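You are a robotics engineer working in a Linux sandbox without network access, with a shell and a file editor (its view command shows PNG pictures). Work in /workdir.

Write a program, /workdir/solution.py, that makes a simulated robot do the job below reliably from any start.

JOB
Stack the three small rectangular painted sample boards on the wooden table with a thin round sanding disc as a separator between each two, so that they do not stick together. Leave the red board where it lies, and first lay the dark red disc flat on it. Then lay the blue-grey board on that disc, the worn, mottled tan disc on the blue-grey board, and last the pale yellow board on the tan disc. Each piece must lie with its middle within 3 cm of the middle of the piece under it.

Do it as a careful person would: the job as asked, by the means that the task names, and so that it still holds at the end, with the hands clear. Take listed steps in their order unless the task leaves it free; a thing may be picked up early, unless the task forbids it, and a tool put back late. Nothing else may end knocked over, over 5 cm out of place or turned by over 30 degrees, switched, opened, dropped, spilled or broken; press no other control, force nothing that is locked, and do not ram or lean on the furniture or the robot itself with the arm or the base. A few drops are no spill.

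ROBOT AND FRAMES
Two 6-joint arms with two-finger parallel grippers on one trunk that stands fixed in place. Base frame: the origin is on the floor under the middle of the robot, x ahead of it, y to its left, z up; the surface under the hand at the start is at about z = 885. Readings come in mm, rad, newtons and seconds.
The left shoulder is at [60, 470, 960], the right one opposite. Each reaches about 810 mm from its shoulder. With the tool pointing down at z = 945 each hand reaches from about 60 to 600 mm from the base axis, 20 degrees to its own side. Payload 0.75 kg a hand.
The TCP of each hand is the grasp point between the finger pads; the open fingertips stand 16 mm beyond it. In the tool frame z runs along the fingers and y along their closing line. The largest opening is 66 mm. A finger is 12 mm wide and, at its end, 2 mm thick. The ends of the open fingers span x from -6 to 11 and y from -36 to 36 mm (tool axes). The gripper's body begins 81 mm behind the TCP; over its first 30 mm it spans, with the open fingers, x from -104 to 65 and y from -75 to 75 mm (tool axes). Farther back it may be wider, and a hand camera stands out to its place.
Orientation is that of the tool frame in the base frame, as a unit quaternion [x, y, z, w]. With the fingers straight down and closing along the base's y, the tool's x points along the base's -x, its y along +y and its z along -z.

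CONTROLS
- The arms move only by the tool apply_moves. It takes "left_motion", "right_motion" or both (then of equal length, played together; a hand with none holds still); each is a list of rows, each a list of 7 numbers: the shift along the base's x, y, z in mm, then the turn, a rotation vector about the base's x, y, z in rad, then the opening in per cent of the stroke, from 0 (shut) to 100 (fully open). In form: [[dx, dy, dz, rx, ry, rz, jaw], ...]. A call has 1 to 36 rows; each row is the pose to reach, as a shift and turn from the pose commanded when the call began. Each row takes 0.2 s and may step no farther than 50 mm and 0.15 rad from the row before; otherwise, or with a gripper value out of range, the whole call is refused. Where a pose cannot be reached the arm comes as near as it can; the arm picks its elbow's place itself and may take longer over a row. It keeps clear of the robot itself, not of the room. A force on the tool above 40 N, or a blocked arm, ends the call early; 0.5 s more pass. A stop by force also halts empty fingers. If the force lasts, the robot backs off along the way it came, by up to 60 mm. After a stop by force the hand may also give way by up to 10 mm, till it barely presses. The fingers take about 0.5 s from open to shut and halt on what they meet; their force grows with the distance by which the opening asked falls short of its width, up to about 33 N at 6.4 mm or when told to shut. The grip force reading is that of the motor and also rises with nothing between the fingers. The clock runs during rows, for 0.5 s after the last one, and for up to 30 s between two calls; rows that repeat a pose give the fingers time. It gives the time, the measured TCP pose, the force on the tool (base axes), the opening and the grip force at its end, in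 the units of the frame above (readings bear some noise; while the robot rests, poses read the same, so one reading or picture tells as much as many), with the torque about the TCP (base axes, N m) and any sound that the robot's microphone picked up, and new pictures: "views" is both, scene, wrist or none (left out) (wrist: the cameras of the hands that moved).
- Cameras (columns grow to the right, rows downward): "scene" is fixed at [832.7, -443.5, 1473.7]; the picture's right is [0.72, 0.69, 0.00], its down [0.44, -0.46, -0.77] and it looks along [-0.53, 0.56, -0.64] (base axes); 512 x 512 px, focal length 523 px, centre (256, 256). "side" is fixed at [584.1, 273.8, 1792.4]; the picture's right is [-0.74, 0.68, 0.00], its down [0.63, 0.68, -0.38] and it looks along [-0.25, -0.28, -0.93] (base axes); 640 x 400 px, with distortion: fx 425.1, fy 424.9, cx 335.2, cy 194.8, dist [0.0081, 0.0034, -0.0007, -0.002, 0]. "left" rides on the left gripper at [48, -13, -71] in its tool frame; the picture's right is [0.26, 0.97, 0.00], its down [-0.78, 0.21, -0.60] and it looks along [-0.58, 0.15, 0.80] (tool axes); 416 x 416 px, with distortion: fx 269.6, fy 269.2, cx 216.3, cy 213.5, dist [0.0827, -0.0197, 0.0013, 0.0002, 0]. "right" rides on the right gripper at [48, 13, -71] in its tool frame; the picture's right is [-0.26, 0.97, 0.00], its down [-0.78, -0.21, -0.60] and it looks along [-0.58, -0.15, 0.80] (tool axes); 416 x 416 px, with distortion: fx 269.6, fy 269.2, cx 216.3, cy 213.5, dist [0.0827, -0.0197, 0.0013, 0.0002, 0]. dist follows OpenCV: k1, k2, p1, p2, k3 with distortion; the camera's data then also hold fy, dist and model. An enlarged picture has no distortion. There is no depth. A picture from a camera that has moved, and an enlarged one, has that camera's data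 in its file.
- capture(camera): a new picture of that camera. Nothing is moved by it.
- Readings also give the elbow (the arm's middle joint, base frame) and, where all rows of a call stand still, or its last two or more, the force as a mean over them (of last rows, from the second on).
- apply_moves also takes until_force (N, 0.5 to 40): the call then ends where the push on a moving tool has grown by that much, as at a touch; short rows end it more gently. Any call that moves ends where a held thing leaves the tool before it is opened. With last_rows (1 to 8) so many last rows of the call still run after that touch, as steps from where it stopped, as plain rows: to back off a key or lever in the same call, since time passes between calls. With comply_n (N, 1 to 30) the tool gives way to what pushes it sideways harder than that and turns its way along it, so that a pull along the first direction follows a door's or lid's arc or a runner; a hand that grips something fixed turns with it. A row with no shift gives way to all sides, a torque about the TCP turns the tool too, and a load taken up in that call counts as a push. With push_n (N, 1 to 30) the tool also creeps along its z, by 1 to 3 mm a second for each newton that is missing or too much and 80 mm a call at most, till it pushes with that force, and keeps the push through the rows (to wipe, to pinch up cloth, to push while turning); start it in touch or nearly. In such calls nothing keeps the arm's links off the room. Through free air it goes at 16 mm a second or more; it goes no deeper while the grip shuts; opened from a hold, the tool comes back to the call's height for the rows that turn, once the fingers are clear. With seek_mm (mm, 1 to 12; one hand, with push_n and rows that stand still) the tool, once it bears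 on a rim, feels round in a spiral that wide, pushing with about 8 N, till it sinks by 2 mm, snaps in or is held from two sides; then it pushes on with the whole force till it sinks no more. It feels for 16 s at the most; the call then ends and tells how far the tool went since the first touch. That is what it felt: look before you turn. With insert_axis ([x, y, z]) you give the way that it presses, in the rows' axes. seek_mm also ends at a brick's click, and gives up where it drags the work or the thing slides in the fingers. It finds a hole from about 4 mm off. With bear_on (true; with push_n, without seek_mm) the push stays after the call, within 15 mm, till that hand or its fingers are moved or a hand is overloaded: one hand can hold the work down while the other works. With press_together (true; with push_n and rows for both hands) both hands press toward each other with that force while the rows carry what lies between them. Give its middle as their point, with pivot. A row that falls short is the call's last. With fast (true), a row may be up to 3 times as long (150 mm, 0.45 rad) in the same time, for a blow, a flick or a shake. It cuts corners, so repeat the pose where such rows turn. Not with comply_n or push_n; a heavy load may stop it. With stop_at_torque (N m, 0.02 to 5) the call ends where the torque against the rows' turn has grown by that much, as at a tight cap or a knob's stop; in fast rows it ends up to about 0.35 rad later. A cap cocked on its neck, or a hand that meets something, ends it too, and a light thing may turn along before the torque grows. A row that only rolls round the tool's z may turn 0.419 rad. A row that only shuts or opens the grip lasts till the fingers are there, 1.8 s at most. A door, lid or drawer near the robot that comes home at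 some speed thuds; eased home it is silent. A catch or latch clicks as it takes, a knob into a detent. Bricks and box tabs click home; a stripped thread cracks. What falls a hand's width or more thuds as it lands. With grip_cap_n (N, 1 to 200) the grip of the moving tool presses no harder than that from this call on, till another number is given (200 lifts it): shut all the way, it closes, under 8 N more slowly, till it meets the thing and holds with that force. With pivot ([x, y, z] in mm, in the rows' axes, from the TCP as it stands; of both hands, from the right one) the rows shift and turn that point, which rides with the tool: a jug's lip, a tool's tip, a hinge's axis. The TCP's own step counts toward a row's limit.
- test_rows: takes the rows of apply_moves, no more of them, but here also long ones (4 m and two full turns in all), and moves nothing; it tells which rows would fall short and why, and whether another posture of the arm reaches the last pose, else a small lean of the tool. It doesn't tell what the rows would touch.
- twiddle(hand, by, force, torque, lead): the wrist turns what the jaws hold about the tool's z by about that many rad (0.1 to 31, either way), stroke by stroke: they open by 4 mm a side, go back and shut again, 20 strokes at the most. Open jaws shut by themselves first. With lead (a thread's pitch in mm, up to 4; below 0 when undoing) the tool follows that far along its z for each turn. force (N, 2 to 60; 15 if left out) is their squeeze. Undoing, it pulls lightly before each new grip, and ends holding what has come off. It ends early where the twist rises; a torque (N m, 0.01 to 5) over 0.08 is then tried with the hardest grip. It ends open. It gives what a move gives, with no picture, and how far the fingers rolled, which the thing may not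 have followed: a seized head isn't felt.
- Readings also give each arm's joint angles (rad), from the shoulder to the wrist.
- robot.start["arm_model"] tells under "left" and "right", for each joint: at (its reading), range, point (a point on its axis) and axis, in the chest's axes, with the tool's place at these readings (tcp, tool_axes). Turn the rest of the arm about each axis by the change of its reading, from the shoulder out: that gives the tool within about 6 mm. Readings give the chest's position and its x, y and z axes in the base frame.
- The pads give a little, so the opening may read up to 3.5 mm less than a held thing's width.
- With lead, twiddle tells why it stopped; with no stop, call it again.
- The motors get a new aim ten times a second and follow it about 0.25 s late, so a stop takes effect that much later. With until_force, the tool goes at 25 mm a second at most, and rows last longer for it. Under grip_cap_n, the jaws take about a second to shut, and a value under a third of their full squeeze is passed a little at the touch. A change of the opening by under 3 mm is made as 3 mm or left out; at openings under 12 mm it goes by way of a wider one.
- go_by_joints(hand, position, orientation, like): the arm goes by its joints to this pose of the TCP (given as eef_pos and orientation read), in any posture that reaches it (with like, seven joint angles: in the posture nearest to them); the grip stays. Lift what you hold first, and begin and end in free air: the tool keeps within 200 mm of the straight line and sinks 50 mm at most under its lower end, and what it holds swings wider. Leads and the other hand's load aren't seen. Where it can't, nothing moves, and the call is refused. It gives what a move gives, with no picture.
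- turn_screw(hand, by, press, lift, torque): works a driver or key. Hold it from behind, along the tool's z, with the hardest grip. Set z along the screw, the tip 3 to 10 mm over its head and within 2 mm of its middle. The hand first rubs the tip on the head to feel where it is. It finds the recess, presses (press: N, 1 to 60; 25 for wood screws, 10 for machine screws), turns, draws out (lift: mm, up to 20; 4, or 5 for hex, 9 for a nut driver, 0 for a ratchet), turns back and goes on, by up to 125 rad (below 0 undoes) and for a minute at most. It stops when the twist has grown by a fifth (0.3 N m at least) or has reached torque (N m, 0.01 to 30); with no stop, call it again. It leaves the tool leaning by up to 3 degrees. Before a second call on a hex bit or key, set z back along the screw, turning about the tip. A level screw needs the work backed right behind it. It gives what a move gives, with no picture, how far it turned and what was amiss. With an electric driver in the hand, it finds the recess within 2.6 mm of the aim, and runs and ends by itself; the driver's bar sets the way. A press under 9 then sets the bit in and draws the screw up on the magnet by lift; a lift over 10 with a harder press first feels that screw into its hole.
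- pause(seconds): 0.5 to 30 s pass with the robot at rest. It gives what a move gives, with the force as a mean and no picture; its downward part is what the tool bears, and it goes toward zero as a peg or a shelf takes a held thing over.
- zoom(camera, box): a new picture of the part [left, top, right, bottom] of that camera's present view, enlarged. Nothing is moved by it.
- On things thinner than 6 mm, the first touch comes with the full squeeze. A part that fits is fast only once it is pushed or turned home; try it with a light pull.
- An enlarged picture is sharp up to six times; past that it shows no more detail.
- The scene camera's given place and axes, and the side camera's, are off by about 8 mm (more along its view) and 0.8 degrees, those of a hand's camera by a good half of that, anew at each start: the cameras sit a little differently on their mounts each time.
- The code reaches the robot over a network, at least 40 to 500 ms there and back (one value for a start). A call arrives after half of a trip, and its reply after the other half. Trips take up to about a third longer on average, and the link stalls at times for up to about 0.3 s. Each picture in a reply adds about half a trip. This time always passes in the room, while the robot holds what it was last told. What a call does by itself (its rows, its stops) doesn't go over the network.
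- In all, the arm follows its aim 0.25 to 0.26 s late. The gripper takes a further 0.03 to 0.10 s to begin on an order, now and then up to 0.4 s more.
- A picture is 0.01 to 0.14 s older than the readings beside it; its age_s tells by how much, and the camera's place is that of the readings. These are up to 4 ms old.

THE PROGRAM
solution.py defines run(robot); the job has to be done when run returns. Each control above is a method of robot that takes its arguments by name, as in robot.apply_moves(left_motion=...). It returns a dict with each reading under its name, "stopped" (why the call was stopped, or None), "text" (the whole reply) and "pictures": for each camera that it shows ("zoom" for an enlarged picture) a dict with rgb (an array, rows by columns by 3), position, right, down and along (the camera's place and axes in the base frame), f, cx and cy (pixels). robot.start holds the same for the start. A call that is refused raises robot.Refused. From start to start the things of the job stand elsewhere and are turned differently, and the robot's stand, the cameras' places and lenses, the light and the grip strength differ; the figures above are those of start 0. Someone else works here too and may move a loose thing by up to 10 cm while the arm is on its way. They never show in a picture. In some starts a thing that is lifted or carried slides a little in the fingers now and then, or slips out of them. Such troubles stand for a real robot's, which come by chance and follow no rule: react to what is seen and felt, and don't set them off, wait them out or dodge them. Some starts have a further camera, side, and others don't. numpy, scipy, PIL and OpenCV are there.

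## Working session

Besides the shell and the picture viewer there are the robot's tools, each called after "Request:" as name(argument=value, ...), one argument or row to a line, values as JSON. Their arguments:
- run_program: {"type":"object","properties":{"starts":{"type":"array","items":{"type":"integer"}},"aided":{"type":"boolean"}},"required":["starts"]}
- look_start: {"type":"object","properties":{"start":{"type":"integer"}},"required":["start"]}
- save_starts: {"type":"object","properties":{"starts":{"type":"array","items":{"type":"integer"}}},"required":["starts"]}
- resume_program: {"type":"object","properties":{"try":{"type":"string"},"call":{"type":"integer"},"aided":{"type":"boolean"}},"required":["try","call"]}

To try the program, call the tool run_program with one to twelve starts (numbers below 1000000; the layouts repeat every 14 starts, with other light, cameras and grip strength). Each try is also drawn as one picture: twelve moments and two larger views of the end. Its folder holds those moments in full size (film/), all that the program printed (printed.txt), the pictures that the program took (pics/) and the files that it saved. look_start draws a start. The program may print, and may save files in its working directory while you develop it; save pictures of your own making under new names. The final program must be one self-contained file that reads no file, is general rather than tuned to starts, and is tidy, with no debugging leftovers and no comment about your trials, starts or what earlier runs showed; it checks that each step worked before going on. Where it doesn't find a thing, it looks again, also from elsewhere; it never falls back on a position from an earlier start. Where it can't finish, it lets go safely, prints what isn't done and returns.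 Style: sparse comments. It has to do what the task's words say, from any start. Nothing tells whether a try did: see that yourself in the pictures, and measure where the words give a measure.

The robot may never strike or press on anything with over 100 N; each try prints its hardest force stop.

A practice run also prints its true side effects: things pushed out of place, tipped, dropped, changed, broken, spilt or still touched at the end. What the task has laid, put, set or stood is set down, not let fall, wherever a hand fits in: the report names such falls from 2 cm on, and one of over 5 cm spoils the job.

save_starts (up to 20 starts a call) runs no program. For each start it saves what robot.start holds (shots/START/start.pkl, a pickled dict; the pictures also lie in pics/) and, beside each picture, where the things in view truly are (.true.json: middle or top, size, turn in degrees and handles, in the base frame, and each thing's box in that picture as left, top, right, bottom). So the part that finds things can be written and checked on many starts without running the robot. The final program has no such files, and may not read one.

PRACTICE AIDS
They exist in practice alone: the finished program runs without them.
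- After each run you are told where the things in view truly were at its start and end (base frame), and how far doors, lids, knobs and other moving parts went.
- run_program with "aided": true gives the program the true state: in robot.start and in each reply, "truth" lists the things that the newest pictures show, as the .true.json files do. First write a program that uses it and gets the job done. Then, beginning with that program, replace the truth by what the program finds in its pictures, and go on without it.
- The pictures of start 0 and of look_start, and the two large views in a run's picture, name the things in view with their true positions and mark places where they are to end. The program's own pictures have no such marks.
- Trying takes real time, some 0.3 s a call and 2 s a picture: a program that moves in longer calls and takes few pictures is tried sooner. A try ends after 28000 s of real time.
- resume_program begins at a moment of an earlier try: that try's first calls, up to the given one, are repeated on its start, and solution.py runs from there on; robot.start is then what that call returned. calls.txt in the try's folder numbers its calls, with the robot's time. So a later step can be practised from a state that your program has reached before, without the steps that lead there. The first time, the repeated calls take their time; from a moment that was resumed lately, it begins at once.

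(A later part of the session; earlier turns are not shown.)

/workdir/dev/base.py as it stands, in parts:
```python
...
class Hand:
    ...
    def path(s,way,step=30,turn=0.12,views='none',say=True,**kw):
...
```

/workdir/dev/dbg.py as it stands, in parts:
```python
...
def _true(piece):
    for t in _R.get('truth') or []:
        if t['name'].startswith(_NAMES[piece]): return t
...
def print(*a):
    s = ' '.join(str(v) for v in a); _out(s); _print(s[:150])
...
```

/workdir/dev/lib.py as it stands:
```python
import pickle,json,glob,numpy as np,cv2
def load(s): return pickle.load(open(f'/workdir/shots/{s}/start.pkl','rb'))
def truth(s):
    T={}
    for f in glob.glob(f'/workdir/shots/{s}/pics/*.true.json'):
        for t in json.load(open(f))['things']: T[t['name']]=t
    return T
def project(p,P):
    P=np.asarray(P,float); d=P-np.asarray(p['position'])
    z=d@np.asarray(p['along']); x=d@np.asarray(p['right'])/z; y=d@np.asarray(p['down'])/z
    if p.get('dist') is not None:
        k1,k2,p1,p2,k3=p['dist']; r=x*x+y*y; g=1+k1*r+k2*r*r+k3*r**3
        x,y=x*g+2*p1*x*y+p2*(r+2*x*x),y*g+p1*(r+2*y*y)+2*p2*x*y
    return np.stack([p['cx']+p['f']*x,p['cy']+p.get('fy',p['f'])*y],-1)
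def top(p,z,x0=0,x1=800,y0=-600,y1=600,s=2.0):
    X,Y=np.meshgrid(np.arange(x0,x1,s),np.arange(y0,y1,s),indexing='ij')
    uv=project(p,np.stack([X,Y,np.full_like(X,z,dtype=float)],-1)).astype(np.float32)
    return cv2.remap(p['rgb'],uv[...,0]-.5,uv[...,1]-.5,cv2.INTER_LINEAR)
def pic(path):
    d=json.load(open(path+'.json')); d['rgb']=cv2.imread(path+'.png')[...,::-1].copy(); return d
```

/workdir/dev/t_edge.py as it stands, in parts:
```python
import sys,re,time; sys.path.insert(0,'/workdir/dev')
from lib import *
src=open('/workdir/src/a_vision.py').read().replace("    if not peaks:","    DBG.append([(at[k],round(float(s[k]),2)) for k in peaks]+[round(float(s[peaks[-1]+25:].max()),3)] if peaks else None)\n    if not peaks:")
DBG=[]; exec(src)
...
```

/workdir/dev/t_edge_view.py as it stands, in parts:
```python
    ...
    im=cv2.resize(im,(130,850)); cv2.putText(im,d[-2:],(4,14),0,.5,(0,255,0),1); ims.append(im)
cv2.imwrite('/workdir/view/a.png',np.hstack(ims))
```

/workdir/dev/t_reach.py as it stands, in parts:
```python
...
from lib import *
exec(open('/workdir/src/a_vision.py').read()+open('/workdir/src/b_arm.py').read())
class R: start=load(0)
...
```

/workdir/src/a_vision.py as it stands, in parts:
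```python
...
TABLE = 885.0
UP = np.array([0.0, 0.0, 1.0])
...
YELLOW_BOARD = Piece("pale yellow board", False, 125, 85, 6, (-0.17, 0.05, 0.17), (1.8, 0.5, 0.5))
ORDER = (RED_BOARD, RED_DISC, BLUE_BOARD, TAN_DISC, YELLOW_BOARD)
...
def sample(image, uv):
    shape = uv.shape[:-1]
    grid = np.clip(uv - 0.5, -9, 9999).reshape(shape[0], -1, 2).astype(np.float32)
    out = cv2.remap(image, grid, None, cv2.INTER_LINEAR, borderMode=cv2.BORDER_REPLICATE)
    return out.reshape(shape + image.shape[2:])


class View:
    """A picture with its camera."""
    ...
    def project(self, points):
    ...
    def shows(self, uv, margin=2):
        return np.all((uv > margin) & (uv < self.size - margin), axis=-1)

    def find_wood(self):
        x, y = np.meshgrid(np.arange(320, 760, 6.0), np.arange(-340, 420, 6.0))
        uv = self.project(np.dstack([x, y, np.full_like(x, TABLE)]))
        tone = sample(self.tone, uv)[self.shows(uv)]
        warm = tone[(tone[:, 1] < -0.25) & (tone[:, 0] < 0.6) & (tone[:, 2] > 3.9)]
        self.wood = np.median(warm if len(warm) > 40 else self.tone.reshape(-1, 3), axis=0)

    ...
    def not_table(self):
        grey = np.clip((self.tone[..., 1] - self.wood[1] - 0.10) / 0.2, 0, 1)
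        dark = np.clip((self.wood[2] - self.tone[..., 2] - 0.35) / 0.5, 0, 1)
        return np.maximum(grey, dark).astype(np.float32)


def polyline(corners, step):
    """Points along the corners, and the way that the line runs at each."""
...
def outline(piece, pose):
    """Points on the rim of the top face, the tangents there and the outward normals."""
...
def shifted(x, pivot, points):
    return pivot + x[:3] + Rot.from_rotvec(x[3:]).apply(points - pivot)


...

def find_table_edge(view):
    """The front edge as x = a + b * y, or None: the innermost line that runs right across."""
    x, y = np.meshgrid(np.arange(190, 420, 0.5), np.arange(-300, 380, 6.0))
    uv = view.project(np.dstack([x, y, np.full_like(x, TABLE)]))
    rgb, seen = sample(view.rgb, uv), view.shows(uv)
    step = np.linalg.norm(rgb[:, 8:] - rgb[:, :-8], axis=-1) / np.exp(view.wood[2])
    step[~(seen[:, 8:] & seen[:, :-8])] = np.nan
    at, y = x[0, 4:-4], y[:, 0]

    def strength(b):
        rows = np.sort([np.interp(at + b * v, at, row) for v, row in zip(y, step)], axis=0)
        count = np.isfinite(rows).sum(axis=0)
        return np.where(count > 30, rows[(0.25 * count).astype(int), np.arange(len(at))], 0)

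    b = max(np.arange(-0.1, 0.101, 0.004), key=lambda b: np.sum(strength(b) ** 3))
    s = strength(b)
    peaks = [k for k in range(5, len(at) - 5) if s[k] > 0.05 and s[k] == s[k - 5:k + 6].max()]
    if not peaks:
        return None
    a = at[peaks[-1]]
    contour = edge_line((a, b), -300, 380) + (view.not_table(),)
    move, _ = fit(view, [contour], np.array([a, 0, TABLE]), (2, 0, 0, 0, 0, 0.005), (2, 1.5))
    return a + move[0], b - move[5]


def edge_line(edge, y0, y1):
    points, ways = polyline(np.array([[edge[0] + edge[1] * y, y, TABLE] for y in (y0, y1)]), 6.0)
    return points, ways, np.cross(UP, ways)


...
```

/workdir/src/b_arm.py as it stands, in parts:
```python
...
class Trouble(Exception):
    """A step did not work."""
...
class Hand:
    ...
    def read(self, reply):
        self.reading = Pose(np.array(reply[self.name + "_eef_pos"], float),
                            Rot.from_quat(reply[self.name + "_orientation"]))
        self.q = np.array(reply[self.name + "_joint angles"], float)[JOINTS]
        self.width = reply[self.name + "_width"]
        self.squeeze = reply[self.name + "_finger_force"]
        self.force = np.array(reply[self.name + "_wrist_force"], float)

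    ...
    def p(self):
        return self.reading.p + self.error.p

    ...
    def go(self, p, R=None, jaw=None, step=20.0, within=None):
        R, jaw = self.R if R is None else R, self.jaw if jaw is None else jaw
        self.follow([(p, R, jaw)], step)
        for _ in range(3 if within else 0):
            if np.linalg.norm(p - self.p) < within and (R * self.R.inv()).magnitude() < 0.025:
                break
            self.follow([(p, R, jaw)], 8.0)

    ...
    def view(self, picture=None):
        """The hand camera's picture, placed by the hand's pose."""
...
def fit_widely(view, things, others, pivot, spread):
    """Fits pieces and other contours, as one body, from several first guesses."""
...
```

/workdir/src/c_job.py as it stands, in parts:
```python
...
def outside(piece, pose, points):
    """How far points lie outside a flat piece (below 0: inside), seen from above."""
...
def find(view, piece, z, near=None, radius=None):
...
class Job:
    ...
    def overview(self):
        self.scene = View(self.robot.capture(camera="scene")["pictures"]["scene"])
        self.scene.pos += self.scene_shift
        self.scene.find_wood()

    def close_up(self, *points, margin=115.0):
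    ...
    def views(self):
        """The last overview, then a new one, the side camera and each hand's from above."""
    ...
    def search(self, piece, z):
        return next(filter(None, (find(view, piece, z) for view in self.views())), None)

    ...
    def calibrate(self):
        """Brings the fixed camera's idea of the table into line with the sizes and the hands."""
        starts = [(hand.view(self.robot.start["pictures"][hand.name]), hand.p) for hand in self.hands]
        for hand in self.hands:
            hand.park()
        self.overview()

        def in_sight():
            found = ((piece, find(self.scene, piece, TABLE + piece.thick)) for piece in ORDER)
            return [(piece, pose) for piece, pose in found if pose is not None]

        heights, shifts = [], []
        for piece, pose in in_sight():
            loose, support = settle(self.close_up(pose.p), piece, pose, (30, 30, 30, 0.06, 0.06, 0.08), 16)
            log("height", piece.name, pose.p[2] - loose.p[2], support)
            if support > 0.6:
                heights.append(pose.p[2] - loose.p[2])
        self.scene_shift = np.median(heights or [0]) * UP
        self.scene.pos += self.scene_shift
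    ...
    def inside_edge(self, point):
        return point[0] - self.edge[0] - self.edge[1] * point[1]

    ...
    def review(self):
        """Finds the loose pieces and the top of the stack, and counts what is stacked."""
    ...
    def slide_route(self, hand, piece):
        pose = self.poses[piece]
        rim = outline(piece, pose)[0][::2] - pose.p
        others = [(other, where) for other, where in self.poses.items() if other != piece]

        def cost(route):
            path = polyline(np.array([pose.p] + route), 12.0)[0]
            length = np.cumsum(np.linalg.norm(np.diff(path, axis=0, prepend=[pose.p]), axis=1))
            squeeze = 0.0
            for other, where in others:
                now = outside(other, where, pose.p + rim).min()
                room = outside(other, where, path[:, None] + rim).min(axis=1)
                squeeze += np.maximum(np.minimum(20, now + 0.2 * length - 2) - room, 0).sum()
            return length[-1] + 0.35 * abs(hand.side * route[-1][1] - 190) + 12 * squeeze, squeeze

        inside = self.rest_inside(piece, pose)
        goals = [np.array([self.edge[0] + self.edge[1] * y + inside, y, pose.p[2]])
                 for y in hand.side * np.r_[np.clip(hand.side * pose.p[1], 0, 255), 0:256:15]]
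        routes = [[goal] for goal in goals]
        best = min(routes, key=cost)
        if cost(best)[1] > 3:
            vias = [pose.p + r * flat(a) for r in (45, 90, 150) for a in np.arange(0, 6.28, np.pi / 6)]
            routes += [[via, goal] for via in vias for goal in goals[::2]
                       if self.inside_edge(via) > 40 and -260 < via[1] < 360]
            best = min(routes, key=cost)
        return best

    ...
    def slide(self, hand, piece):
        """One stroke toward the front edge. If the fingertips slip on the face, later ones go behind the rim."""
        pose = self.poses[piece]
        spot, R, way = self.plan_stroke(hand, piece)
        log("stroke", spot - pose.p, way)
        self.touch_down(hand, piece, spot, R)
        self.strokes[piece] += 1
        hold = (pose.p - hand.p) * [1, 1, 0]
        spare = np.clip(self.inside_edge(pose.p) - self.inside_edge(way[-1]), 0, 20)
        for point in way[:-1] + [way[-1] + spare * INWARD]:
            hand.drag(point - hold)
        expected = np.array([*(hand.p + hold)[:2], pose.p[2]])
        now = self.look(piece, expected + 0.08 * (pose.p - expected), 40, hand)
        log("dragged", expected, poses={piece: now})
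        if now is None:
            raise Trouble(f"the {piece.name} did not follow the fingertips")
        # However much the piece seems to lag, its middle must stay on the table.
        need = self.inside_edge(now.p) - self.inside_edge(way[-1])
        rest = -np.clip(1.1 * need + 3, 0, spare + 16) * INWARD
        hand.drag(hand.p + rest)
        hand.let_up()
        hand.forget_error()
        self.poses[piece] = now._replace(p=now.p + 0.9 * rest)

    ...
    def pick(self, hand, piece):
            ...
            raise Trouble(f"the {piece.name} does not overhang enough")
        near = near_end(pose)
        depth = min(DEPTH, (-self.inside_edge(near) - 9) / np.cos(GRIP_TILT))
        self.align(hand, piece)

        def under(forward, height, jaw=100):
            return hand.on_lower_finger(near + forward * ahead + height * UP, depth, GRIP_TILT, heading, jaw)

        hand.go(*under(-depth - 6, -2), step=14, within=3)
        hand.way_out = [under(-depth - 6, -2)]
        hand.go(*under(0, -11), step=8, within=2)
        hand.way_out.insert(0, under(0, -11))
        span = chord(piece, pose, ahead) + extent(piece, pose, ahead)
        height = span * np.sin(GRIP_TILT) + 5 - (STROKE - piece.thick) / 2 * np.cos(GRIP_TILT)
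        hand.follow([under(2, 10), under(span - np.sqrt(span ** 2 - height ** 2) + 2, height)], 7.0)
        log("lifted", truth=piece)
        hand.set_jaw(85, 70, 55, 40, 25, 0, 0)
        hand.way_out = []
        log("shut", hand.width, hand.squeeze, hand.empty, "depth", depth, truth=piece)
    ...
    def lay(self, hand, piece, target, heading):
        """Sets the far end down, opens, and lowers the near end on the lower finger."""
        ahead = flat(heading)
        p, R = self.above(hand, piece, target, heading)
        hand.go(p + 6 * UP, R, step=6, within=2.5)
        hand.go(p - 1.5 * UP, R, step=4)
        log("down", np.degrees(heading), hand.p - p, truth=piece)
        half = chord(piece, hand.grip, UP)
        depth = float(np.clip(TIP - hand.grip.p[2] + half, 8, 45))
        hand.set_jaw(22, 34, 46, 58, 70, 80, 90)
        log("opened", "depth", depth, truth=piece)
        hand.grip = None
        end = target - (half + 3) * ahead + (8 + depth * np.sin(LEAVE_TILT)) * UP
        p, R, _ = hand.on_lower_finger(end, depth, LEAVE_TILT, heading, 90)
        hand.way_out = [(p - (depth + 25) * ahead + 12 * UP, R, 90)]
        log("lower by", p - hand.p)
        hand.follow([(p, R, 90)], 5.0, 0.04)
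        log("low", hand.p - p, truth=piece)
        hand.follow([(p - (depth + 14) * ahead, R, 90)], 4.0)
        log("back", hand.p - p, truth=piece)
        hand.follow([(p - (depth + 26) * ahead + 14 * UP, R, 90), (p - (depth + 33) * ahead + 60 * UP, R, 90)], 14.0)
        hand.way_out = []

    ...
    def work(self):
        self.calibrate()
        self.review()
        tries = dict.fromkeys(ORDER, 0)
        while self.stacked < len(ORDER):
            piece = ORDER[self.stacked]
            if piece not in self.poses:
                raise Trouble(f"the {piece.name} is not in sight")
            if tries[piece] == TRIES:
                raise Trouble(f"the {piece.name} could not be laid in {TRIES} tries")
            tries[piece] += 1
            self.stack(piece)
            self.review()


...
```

```bash
cd /workdir; cat > dev/t_6006.py <<'EOF'
import sys; sys.path.insert(0,'/workdir/dev')
from lib import *
src=open('/workdir/src/a_vision.py').read()+open('/workdir/src/b_arm.py').read()+open('/workdir/src/c_job.py').read()
exec(src)
def log(*a,**k): pass
np.set_printoptions(precision=2,suppress=True)
R='/workdir/runs/017_start6006/pics/'
sc=View(pic(R+'182_zoom') if False else pic(R+'186_zoom')); full=View(pic(R+'169_scene')); full.find_wood(); sc.wood=full.wood; sc.pos+= [4.2,16.1,5.5]
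pose=find(sc,YELLOW_BOARD,891,np.array([263,-170,891.]),30); print(pose.p,pose.R.as_euler('xyz',degrees=True))
w=View(pic(R+'187_right')); w0=View(pic(R+'000_right')); w0.find_wood(); w.wood=w0.wood
print(w.pos)
edge=(250.89,0.008)
def draw(view,cs,name,k=3):
    im=cv2.resize(view.rgb,None,fx=k,fy=k,interpolation=cv2.INTER_CUBIC).clip(0,255).astype(np.uint8)[...,::-1].copy()
    for P,c in cs:
        for u,v in view.project(P): cv2.circle(im,(int(u*k),int(v*k)),2,c,-1)
    cv2.imwrite(name,im)
line=edge_line(edge,-390,50)
tcp=np.array([190.4,-181.9,954.2])
clear=(outside(YELLOW_BOARD,pose,line[0])>6)&w.shows(w.project(line[0]),-40)
e=[tuple(v[clear] for v in line)+(w.not_table(),)]
cs=[]
for others,c in ((e,(0,0,255)),([],(0,255,0))):
    x,s=fit_widely(w,[(YELLOW_BOARD,pose)],others,tcp,(10,10,10,.05,.05,.05)); print(x[:3],np.degrees(x[3:]),s)
    cs+=[(shifted(x,tcp,outline(YELLOW_BOARD,pose)[0]),c),(shifted(x,tcp,line[0]),c)]
draw(w,cs,'/workdir/view/a.png')
draw(sc,[(outline(YELLOW_BOARD,pose)[0],(0,0,255)),(line[0],(0,255,0))],'/workdir/view/b.png',2)
EOF
python3 dev/t_6006.py
```

```text
[ 263.33 -170.55  891.  ] [-0.   -0.   -3.04]
[ 118.6 -227.2  973.6]
[ 0.43 20.41  3.17] [0.47 0.27 5.71] [0.7708333333333334, 0.967741935483871]
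[-7.62 20.71  1.78] [ 0.46 -1.21  5.01] [0.8020833333333334]
```

View /workdir/view/a.png

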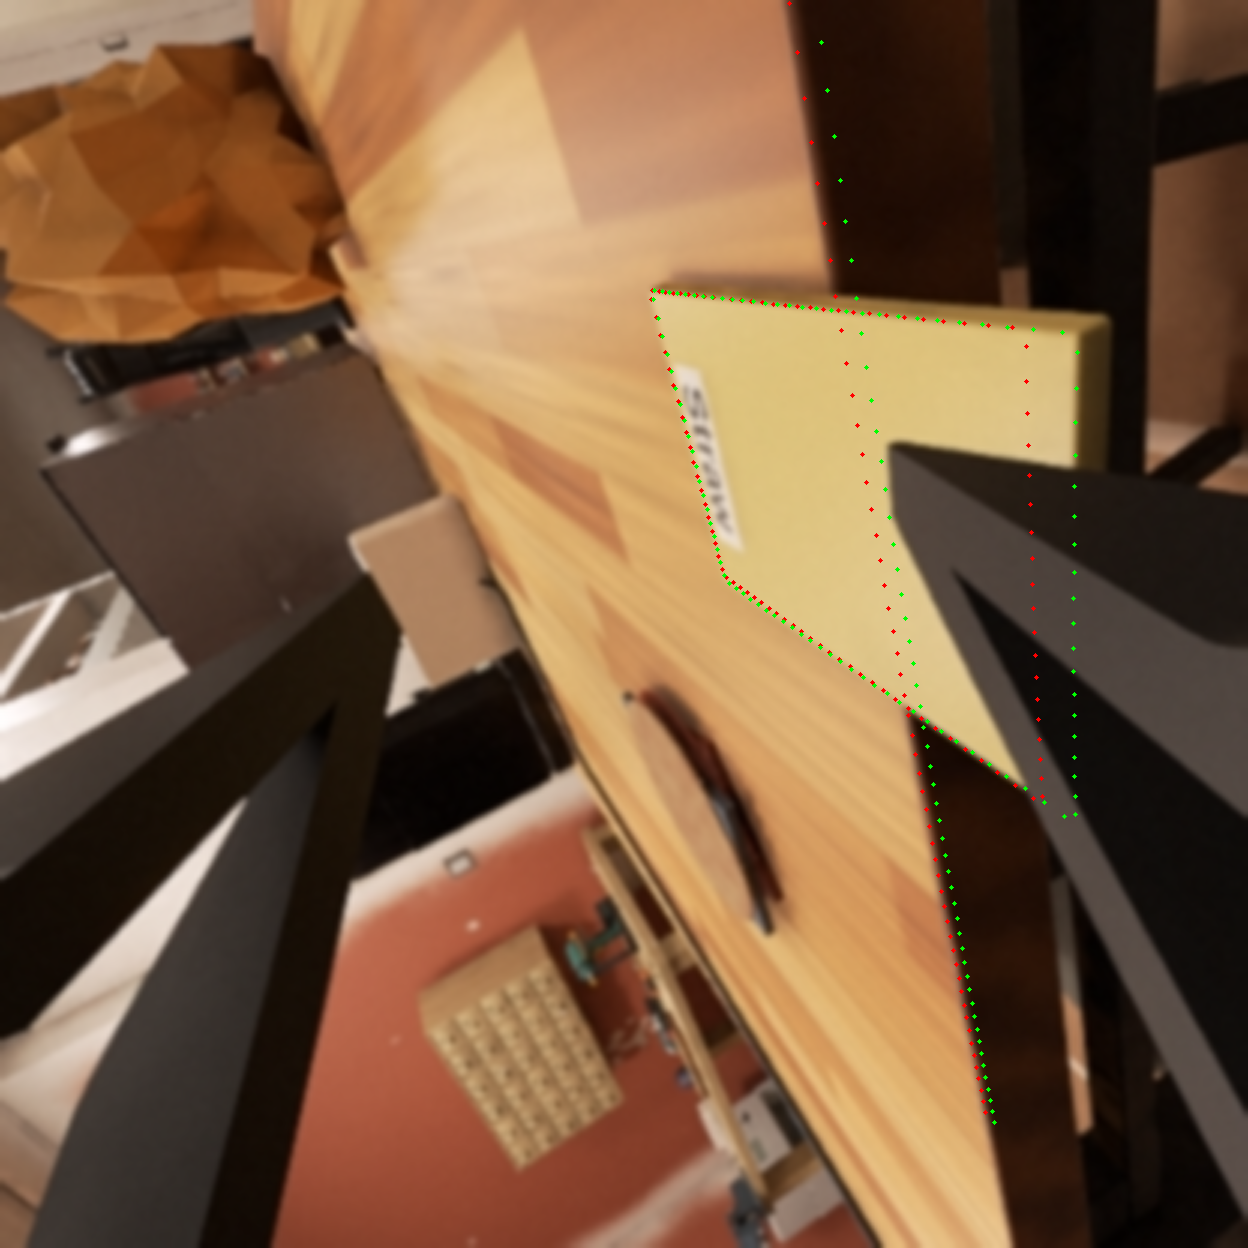

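View /workdir/view/b.png

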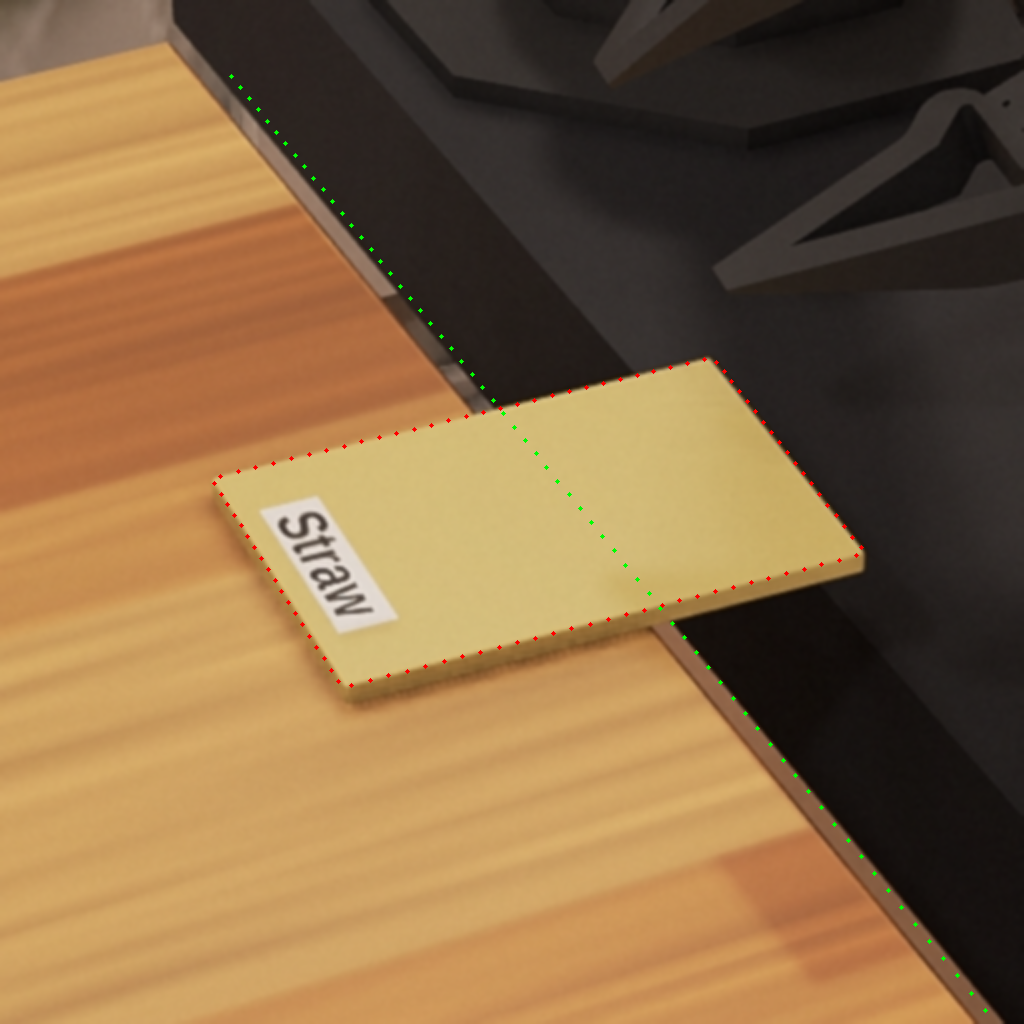

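```bash
cd /workdir; cat src/a_vision.py src/b_arm.py src/c_job.py dev/dbg.py | diff - runs/017_start6006/solution.py; cat dev/t_edge.py; cat > dev/t_e2.py <<'EOF'
import sys; sys.path.insert(0,'/workdir/dev')
from lib import *
exec(open('/workdir/src/a_vision.py').read())
np.set_printoptions(precision=2,suppress=True,linewidth=200)
v=View(pic('/workdir/runs/017_start6006/pics/011_scene')); v.pos+=[4.2,16.1,5.5]; v.find_wood()
print(find_table_edge(v))
x, y = np.meshgrid(np.arange(220, 290, 0.25), np.arange(-300, 380, 1.0))
uv = v.project(np.dstack([x, y, np.full_like(x, TABLE)]))
im=sample(v.rgb,uv).clip(0,255).astype(np.uint8)[...,::-1].copy()
a,b=find_table_edge(v)
for yy in range(0,680,10): cv2.circle(im,(int((a+b*(yy-300)-220)*4),yy),1,(0,255,0),-1)
im=cv2.resize(im,None,fx=1.5,fy=1.5)
raw=cv2.resize(cv2.imread('/workdir/runs/017_start6006/pics/011_scene.png'),(1020,1020),interpolation=cv2.INTER_CUBIC)
cv2.imwrite('/workdir/view/a.png',np.hstack([im,raw]))
EOF
python3 dev/t_e2.py
```

```text
import sys,re,time; sys.path.insert(0,'/workdir/dev')
from lib import *
src=open('/workdir/src/a_vision.py').read().replace("    if not peaks:","    DBG.append([(at[k],round(float(s[k]),2)) for k in peaks]+[round(float(s[peaks[-1]+25:].max()),3)] if peaks else None)\n    if not peaks:")
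DBG=[]; exec(src)
for d in sorted(glob.glob('/workdir/runs/01[02]*')):
    f=sorted(glob.glob(d+'/pics/0*_scene.png'))[2][:-4]; v=View(pic(f)); v.find_wood()
    l=[l for l in open(d+'/printed.txt') if ' shift ' in l][0]; n=[float(x) for x in re.findall(r'-?\d+\.?\d*',l.split('shift')[1])]
    v.pos+=n[:3]; t=time.time(); e=find_table_edge(v)
    print(d[-11:],'old',n[3:],'new',np.round(e,3),DBG[-1],round(time.time()-t,2))
for s in range(14):
    st=load(s)
    for cam in ('scene','side'):
        if cam in st['pictures']:
            v=View(st['pictures'][cam]); v.find_wood(); e=find_table_edge(v); print(s,cam,e and np.round(e,3),DBG[-1])
(np.float64(250.88443652111454), np.float64(0.008582220295319222))
```

View /workdir/view/a.png

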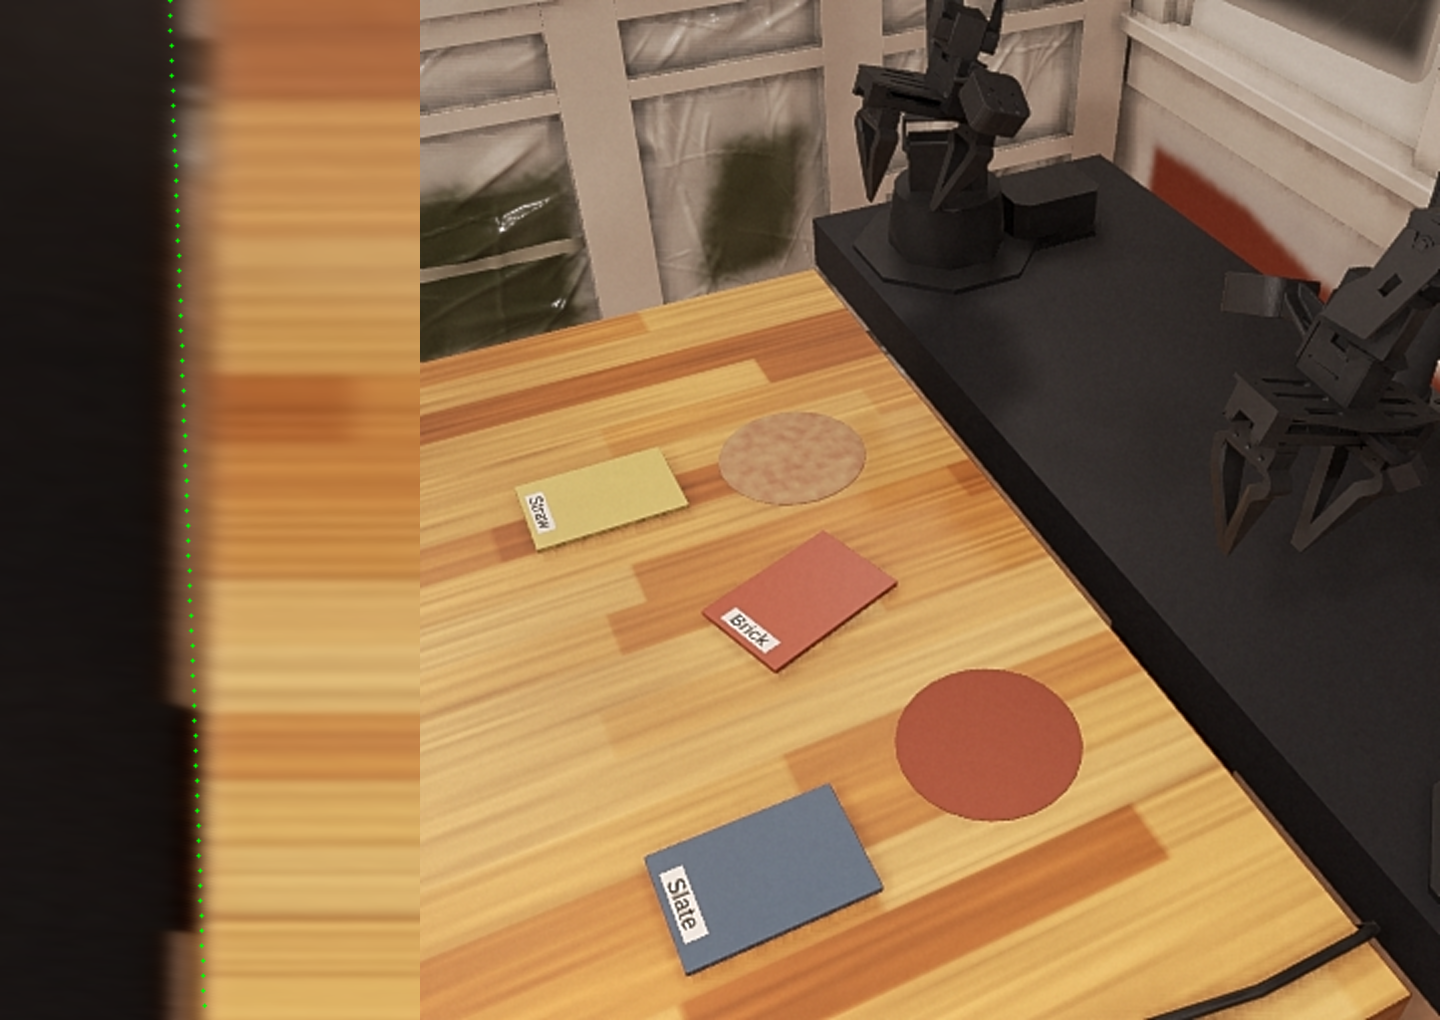

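```bash
cd /workdir; cp -r src src_v3; python3 - <<'EOF'
import re
a=open('src/a_vision.py').read()
i=a.index('def find_table_edge'); j=a.index('def edge_line')
a=a[:i]+'''def find_table_edge(view, middle, across, along, cell):
    """The front edge as x = a + b * y, or None: the innermost line that runs right across a patch."""
    x, y = np.meshgrid(np.arange(-across, across, cell), np.linspace(-along, along, 110))
    uv = view.project(middle + np.dstack([x, y, 0 * x]))
    rgb, seen = sample(view.rgb, uv), view.shows(uv)
    step = np.linalg.norm(rgb[:, 8:] - rgb[:, :-8], axis=-1) / np.exp(view.wood[2])
    step[~(seen[:, 8:] & seen[:, :-8])] = np.nan
    at, y = x[0, 4:-4], y[:, 0]

    def strength(b):
        rows = np.sort([np.interp(at + b * v, at, row) for v, row in zip(y, step)], axis=0)
        count = np.isfinite(rows).sum(axis=0)
        return np.where(count > 30, rows[(0.25 * count).astype(int), np.arange(len(at))], 0)

    b = max(np.arange(-0.1, 0.101, 0.004), key=lambda b: np.sum(strength(b) ** 3))
    s = strength(b)
    peaks = [k for k in range(5, len(at) - 5) if s[k] > 0.05 and s[k] == s[k - 5:k + 6].max()]
    return (middle[0] + at[peaks[-1]] - b * middle[1], b) if peaks else None


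def on_edge(edge, y):
    return np.array([edge[0] + edge[1] * y, y, TABLE])


'''+a[j:]
a=a.replace("polyline(np.array([[edge[0] + edge[1] * y, y, TABLE] for y in (y0, y1)]), 6.0)","polyline([on_edge(edge, y0), on_edge(edge, y1)], 6.0)")
open('src/a_vision.py','w').write(a)
c=open('src/c_job.py').read()
c=c.replace('''        self.overview()
        self.edge = next(filter(None, map(find_table_edge, self.views())), None)
        log("shift", self.scene_shift, "edge", self.edge)
        if self.edge is None:
            raise Trouble("the table's front edge is not in sight")
''','''        log("shift", self.scene_shift)

    def survey_edge(self):
        """Finds the table's front edge, first roughly and then in a close-up of each half."""
        self.overview()
        lines = (find_table_edge(view, np.array([305, 40, TABLE]), 115, 340, 0.5) for view in self.views())
        rough = next(filter(None, lines), None)
        if rough is None:
            raise Trouble("the table's front edge is not in sight")
        xs = []
        for y in (-140, 140):
            view = self.close_up(on_edge(rough, y - 140), on_edge(rough, y + 140), margin=15)
            xs.append(on_edge(find_table_edge(view, on_edge(rough, y), 18, 140, 0.25) or rough, y)[0])
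        self.edge = (np.mean(xs), (xs[1] - xs[0]) / 280)
        log("edge", rough[0], 1000 * rough[1], self.edge[0], 1000 * self.edge[1])
''')
c=c.replace("        self.calibrate()\n        self.review()","        self.calibrate()\n        self.survey_edge()\n        self.review()")
c=c.replace("return point[0] - self.edge[0] - self.edge[1] * point[1]","return point[0] - on_edge(self.edge, point[1])[0]")
c=c.replace("goals = [np.array([self.edge[0] + self.edge[1] * y + inside, y, pose.p[2]])","goals = [on_edge(self.edge, y) + [inside, 0, piece.thick]")
c=c.replace("np.clip(1.1 * need + 3, 0, spare + 16)","np.clip(need + 2, 0, spare + 16)")
c=c.replace('''        hand.go(*under(-depth - 6, -2), step=14, within=3)
        hand.way_out = [under(-depth - 6, -2)]
''','''        behind = under(-depth - 20, -4)
        hand.go(*behind, step=14, within=3)
        hand.way_out = [behind]
''')
c=c.replace("end = target - (half + 3) * ahead","end = target - half * ahead")
open('src/c_job.py','w').write(c)
EOF
cat src/a_vision.py src/b_arm.py src/c_job.py dev/dbg.py > solution.py; cat >> solution.py <<'EOF'
def _run(robot):
    job = Job(robot); job.calibrate(); job.survey_edge(); job.review()
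    e = np.array([job.poses[p].p - UP * p.thick / 2 - _true(p)['centre'] for p in ORDER if p in job.poses and _true(p)])
    print('edge', np.round(job.edge[0], 1), round(1000 * job.edge[1]), 'piece err', e.mean(0), len(job.poses))
EOF
```

```text
(no output)
```

Request:
run_program(
  starts=[6006,140001,140002,140003,140004,140005,140006,140008,140009,140010,140011,140012],
  aided=true,
)

```text
start 6006: the program ran to its end; ended at 20 s after 13 calls; force stops 0; side effects: none; picture: runs/020_start6006/film.png
truly, at the start (base frame, mm): new sanding disc middle [383.0, 225.0, 886.0], turned 127.0 degrees; brick sample board middle [448.0, 45.0, 888.0], turned 110.0 degrees; slate sample board middle [557.0, 254.0, 888.0], turned 90.0 degrees; used sanding disc middle [390.0, -120.0, 886.0], turned 90.0 degrees; straw sample board middle [554.0, -136.0, 888.0], turned 90.0 degrees
truly, at the end (base frame, mm): new sanding disc middle [383.0, 225.0, 886.0], turned 127.0 degrees; brick sample board middle [448.0, 45.0, 888.0], turned 110.0 degrees; slate sample board middle [557.0, 254.0, 888.0], turned 90.0 degrees; used sanding disc middle [390.0, -120.0, 886.0], turned 90.0 degrees; straw sample board middle [554.0, -136.0, 888.0], turned 90.0 degrees
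edge 255.3 -4 piece err [3.9 1.1 0. ] 5

start 140001: the program ran to its end; ended at 21 s after 13 calls; force stops 0; side effects: none; picture: runs/020_start140001/film.png
truly, at the start (base frame, mm): new sanding disc middle [425.0, 206.0, 886.0], turned -76.0 degrees; brick sample board middle [489.0, 42.0, 888.0], turned 62.0 degrees; slate sample board middle [625.0, 167.0, 888.0], turned 90.0 degrees; used sanding disc middle [440.0, -120.0, 886.0], turned 90.0 degrees; straw sample board middle [599.0, -175.0, 888.0], turned 90.0 degrees
truly, at the end (base frame, mm): new sanding disc middle [425.0, 206.0, 886.0], turned -76.0 degrees; brick sample board middle [489.0, 42.0, 888.0], turned 62.0 degrees; slate sample board middle [625.0, 167.0, 888.0], turned 90.0 degrees; used sanding disc middle [440.0, -120.0, 886.0], turned 90.0 degrees; straw sample board middle [599.0, -175.0, 888.0], turned 90.0 degrees
edge 296.2 8 piece err [-0.7  2.9  0. ] 5

start 140002: the program ran to its end; ended at 20 s after 13 calls; force stops 0; side effects: none; picture: runs/020_start140002/film.png
truly, at the start (base frame, mm): new sanding disc middle [392.0, 242.0, 886.0], turned -133.0 degrees; brick sample board middle [426.0, 36.0, 888.0], turned 105.0 degrees; slate sample board middle [572.0, 242.0, 888.0], turned 90.0 degrees; used sanding disc middle [390.0, -120.0, 886.0], turned 90.0 degrees; straw sample board middle [528.0, -91.0, 888.0], turned 90.0 degrees
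truly, at the end (base frame, mm): new sanding disc middle [392.0, 242.0, 886.0], turned -133.0 degrees; brick sample board middle [426.0, 36.0, 888.0], turned 105.0 degrees; slate sample board middle [572.0, 242.0, 888.0], turned 90.0 degrees; used sanding disc middle [390.0, -120.0, 886.0], turned 90.0 degrees; straw sample board middle [528.0, -91.0, 888.0], turned 90.0 degrees
edge 253.6 6 piece err [3.9 1.7 0. ] 5

start 140003: the program ran to its end; ended at 19 s after 13 calls; force stops 0; side effects: none; picture: runs/020_start140003/film.png
truly, at the start (base frame, mm): new sanding disc middle [383.0, 120.0, 886.0], turned 96.0 degrees; brick sample board middle [428.0, -22.0, 888.0], turned 73.0 degrees; slate sample board middle [574.0, 112.0, 888.0], turned 90.0 degrees; used sanding disc middle [390.0, -220.0, 886.0], turned 90.0 degrees; straw sample board middle [517.0, -202.0, 888.0], turned 90.0 degrees
truly, at the end (base frame, mm): new sanding disc middle [383.0, 120.0, 886.0], turned 96.0 degrees; brick sample board middle [428.0, -22.0, 888.0], turned 73.0 degrees; slate sample board middle [574.0, 112.0, 888.0], turned 90.0 degrees; used sanding disc middle [390.0, -220.0, 886.0], turned 90.0 degrees; straw sample board middle [517.0, -202.0, 888.0], turned 90.0 degrees
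edge 248.6 2 piece err [-1.3  1.9  0. ] 5

start 140004: the program ran to its end; ended at 17 s after 13 calls; force stops 0; side effects: none; picture: runs/020_start140004/film.png
truly, at the start (base frame, mm): new sanding disc middle [390.0, 220.0, 886.0], turned 90.0 degrees; brick sample board middle [413.0, 47.0, 888.0], turned 16.0 degrees; slate sample board middle [535.0, 195.0, 888.0], turned 90.0 degrees; used sanding disc middle [390.0, -120.0, 886.0], turned 90.0 degrees; straw sample board middle [562.0, -178.0, 888.0], turned 90.0 degrees
truly, at the end (base frame, mm): new sanding disc middle [390.0, 220.0, 886.0], turned 90.0 degrees; brick sample board middle [413.0, 47.0, 888.0], turned 16.0 degrees; slate sample board middle [535.0, 195.0, 888.0], turned 90.0 degrees; used sanding disc middle [390.0, -120.0, 886.0], turned 90.0 degrees; straw sample board middle [562.0, -178.0, 888.0], turned 90.0 degrees
edge 249.2 17 piece err [ 2.3 -1.1  0. ] 5

start 140005: the program ran to its end; ended at 21 s after 13 calls; force stops 0; side effects: none; picture: runs/020_start140005/film.png
truly, at the start (base frame, mm): new sanding disc middle [459.0, 181.0, 886.0], turned 176.0 degrees; brick sample board middle [488.0, 37.0, 888.0], turned 75.0 degrees; slate sample board middle [619.0, 180.0, 888.0], turned 90.0 degrees; used sanding disc middle [440.0, -120.0, 886.0], turned 90.0 degrees; straw sample board middle [568.0, -150.0, 888.0], turned 90.0 degrees
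truly, at the end (base frame, mm): new sanding disc middle [459.0, 181.0, 886.0], turned 176.0 degrees; brick sample board middle [488.0, 37.0, 888.0], turned 75.0 degrees; slate sample board middle [619.0, 180.0, 888.0], turned 90.0 degrees; used sanding disc middle [440.0, -120.0, 886.0], turned 90.0 degrees; straw sample board middle [568.0, -150.0, 888.0], turned 90.0 degrees
edge 302.7 -7 piece err [ 1.9 -0.2 -0. ] 5

start 140006: the program ran to its end; ended at 20 s after 13 calls; force stops 0; side effects: none; picture: runs/020_start140006/film.png
truly, at the start (base frame, mm): new sanding disc middle [445.0, 236.0, 886.0], turned -121.0 degrees; brick sample board middle [484.0, 69.0, 888.0], turned 103.0 degrees; slate sample board middle [603.0, 208.0, 888.0], turned 90.0 degrees; used sanding disc middle [440.0, -120.0, 886.0], turned 90.0 degrees; straw sample board middle [595.0, -184.0, 888.0], turned 90.0 degrees
truly, at the end (base frame, mm): new sanding disc middle [445.0, 236.0, 886.0], turned -121.0 degrees; brick sample board middle [484.0, 69.0, 888.0], turned 103.0 degrees; slate sample board middle [603.0, 208.0, 888.0], turned 90.0 degrees; used sanding disc middle [440.0, -120.0, 886.0], turned 90.0 degrees; straw sample board middle [595.0, -184.0, 888.0], turned 90.0 degrees
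edge 305.6 -8 piece err [6.  5.5 0. ] 5

start 140008: the program ran to its end; ended at 17 s after 13 calls; force stops 0; side effects: none; picture: runs/020_start140008/film.png
truly, at the start (base frame, mm): new sanding disc middle [412.0, 225.0, 886.0], turned 83.0 degrees; brick sample board middle [447.0, 43.0, 888.0], turned -11.0 degrees; slate sample board middle [574.0, 234.0, 888.0], turned 90.0 degrees; used sanding disc middle [390.0, -120.0, 886.0], turned 90.0 degrees; straw sample board middle [543.0, -92.0, 888.0], turned 90.0 degrees
truly, at the end (base frame, mm): new sanding disc middle [412.0, 225.0, 886.0], turned 83.0 degrees; brick sample board middle [447.0, 43.0, 888.0], turned -11.0 degrees; slate sample board middle [574.0, 234.0, 888.0], turned 90.0 degrees; used sanding disc middle [390.0, -120.0, 886.0], turned 90.0 degrees; straw sample board middle [543.0, -92.0, 888.0], turned 90.0 degrees
edge 249.2 8 piece err [-1.2  1.8  0. ] 5

start 140009: the program ran to its end; ended at 22 s after 13 calls; force stops 0; side effects: none; picture: runs/020_start140009/film.png
truly, at the start (base frame, mm): new sanding disc middle [446.0, 183.0, 886.0], turned -27.0 degrees; brick sample board middle [485.0, 34.0, 888.0], turned -104.0 degrees; slate sample board middle [630.0, 149.0, 888.0], turned 90.0 degrees; used sanding disc middle [440.0, -170.0, 886.0], turned 90.0 degrees; straw sample board middle [574.0, -194.0, 888.0], turned 90.0 degrees
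truly, at the end (base frame, mm): new sanding disc middle [446.0, 183.0, 886.0], turned -27.0 degrees; brick sample board middle [485.0, 34.0, 888.0], turned -104.0 degrees; slate sample board middle [630.0, 149.0, 888.0], turned 90.0 degrees; used sanding disc middle [440.0, -170.0, 886.0], turned 90.0 degrees; straw sample board middle [574.0, -194.0, 888.0], turned 90.0 degrees
edge 300.3 -3 piece err [ 1.3 -0.1  0. ] 5

start 140010: the program ran to its end; ended at 22 s after 13 calls; force stops 0; side effects: none; picture: runs/020_start140010/film.png
truly, at the start (base frame, mm): new sanding disc middle [380.0, 327.0, 886.0], turned -104.0 degrees; brick sample board middle [415.0, 81.0, 888.0], turned -160.0 degrees; slate sample board middle [533.0, 290.0, 888.0], turned 90.0 degrees; used sanding disc middle [390.0, -70.0, 886.0], turned 90.0 degrees; straw sample board middle [540.0, -115.0, 888.0], turned 90.0 degrees
truly, at the end (base frame, mm): new sanding disc middle [380.0, 327.0, 886.0], turned -104.0 degrees; brick sample board middle [415.0, 81.0, 888.0], turned -160.0 degrees; slate sample board middle [533.0, 290.0, 888.0], turned 90.0 degrees; used sanding disc middle [390.0, -70.0, 886.0], turned 90.0 degrees; straw sample board middle [540.0, -115.0, 888.0], turned 90.0 degrees
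edge 252.8 -25 piece err [-0.1 -1.3  0. ] 5

start 140011: the program ran to its end; ended at 18 s after 13 calls; force stops 0; side effects: none; picture: runs/020_start140011/film.png
truly, at the start (base frame, mm): new sanding disc middle [390.0, 111.0, 886.0], turned 76.0 degrees; brick sample board middle [431.0, -59.0, 888.0], turned 40.0 degrees; slate sample board middle [553.0, 130.0, 888.0], turned 90.0 degrees; used sanding disc middle [390.0, -220.0, 886.0], turned 90.0 degrees; straw sample board middle [576.0, -250.0, 888.0], turned 90.0 degrees
truly, at the end (base frame, mm): new sanding disc middle [390.0, 111.0, 886.0], turned 76.0 degrees; brick sample board middle [431.0, -59.0, 888.0], turned 40.0 degrees; slate sample board middle [553.0, 130.0, 888.0], turned 90.0 degrees; used sanding disc middle [390.0, -220.0, 886.0], turned 90.0 degrees; straw sample board middle [576.0, -250.0, 888.0], turned 90.0 degrees
edge 252.2 17 piece err [ 2.1 -6.5  0. ] 5

start 140012: the program ran to its end; ended at 21 s after 13 calls; force stops 0; side effects: none; picture: runs/020_start140012/film.png
truly, at the start (base frame, mm): new sanding disc middle [406.0, 240.0, 886.0], turned 97.0 degrees; brick sample board middle [429.0, 38.0, 888.0], turned -81.0 degrees; slate sample board middle [554.0, 212.0, 888.0], turned 90.0 degrees; used sanding disc middle [390.0, -120.0, 886.0], turned 90.0 degrees; straw sample board middle [574.0, -146.0, 888.0], turned 90.0 degrees
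truly, at the end (base frame, mm): new sanding disc middle [406.0, 240.0, 886.0], turned 97.0 degrees; brick sample board middle [429.0, 38.0, 888.0], turned -81.0 degrees; slate sample board middle [554.0, 212.0, 888.0], turned 90.0 degrees; used sanding disc middle [390.0, -120.0, 886.0], turned 90.0 degrees; straw sample board middle [574.0, -146.0, 888.0], turned 90.0 degrees
edge 247.2 -4 piece err [1.9 4.2 0. ] 5
```

```bash
cd /workdir; grep -h -E " edge | shift " runs/020_*/log.txt | paste - - ; cat > dev/t_e3.py <<'EOF'
import sys,re; sys.path.insert(0,'/workdir/dev')
from lib import *
exec(open('/workdir/src/a_vision.py').read())
tiles=[]
for d in sorted(glob.glob(f'/workdir/runs/{sys.argv[1]}_*')):
    L=open(d+'/log.txt').read()
    sh=[float(x) for x in re.findall(r'-?\d+\.?\d*',re.search(r' shift (.*)',L).group(1))]
    e=[float(x) for x in re.search(r'\] edge (.*)',L).group(1).split()]; e=(e[2],e[3]/1000)
    zs=sorted(glob.glob(d+'/pics/*_zoom.png'))[5:7]
    col=[]
    for f,y0 in zip(zs,(-140,140)):
        v=View(pic(f[:-4])); v.pos+=sh
        x,y=np.meshgrid(np.arange(-20,20,.33),y0+np.arange(-140,140,.7))
        im=sample(v.rgb,v.project(np.dstack([x+e[0]+e[1]*y,y,0*x+TABLE]))).clip(0,255).astype(np.uint8)[...,::-1].copy()
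        im[::12,60]=(0,255,0); im[1::12,60]=(0,255,0); im[2::12,60]=(0,255,0); col.append(im)
    tiles.append(np.vstack(col))
cv2.imwrite('/workdir/view/a.png',np.hstack(tiles))
EOF
python3 dev/t_e3.py 020
```

```text
[8 10s] shift [11.1  8.3  6.6]	[11 10s] edge 295.68 8.00 296.18 8.00
[8 10s] shift [ 9.3 25.7 11.5]	[11 10s] edge 252.84 4.00 253.59 5.79
[8 10s] shift [-3.7 10.2 -0.1]	[11 10s] edge 247.84 4.00 248.59 2.21
[8 10s] shift [12.7  6.4  0.2]	[11 10s] edge 248.36 16.00 249.23 16.89
[8 10s] shift [ 9.3 -5.   1.6]	[11 10s] edge 302.82 -8.00 302.69 -7.11
[8 10s] shift [ 6.4 16.4  8.1]	[11 10s] edge 305.32 -8.00 305.57 -8.00
[8 10s] shift [-6.2 -0.1 12.7]	[11 10s] edge 249.18 8.00 249.18 8.00
[8 10s] shift [  1.9   1.9 -10.7]	[11 10s] edge 299.66 -4.00 300.29 -3.11
[8 10s] shift [-13.2   0.1  13.1]	[11 10s] edge 252.46 -24.00 252.84 -24.89
[8 10s] shift [  2.6 -24.4   3. ]	[11 10s] edge 251.36 16.00 252.23 16.89
[8 11s] shift [ 27.  -11.2   1.3]	[11 11s] edge 247.16 -4.00 247.16 -4.00
[8 10s] shift [ 4.2 16.2  5.5]	[11 10s] edge 249.68 8.00 255.31 -3.61
```

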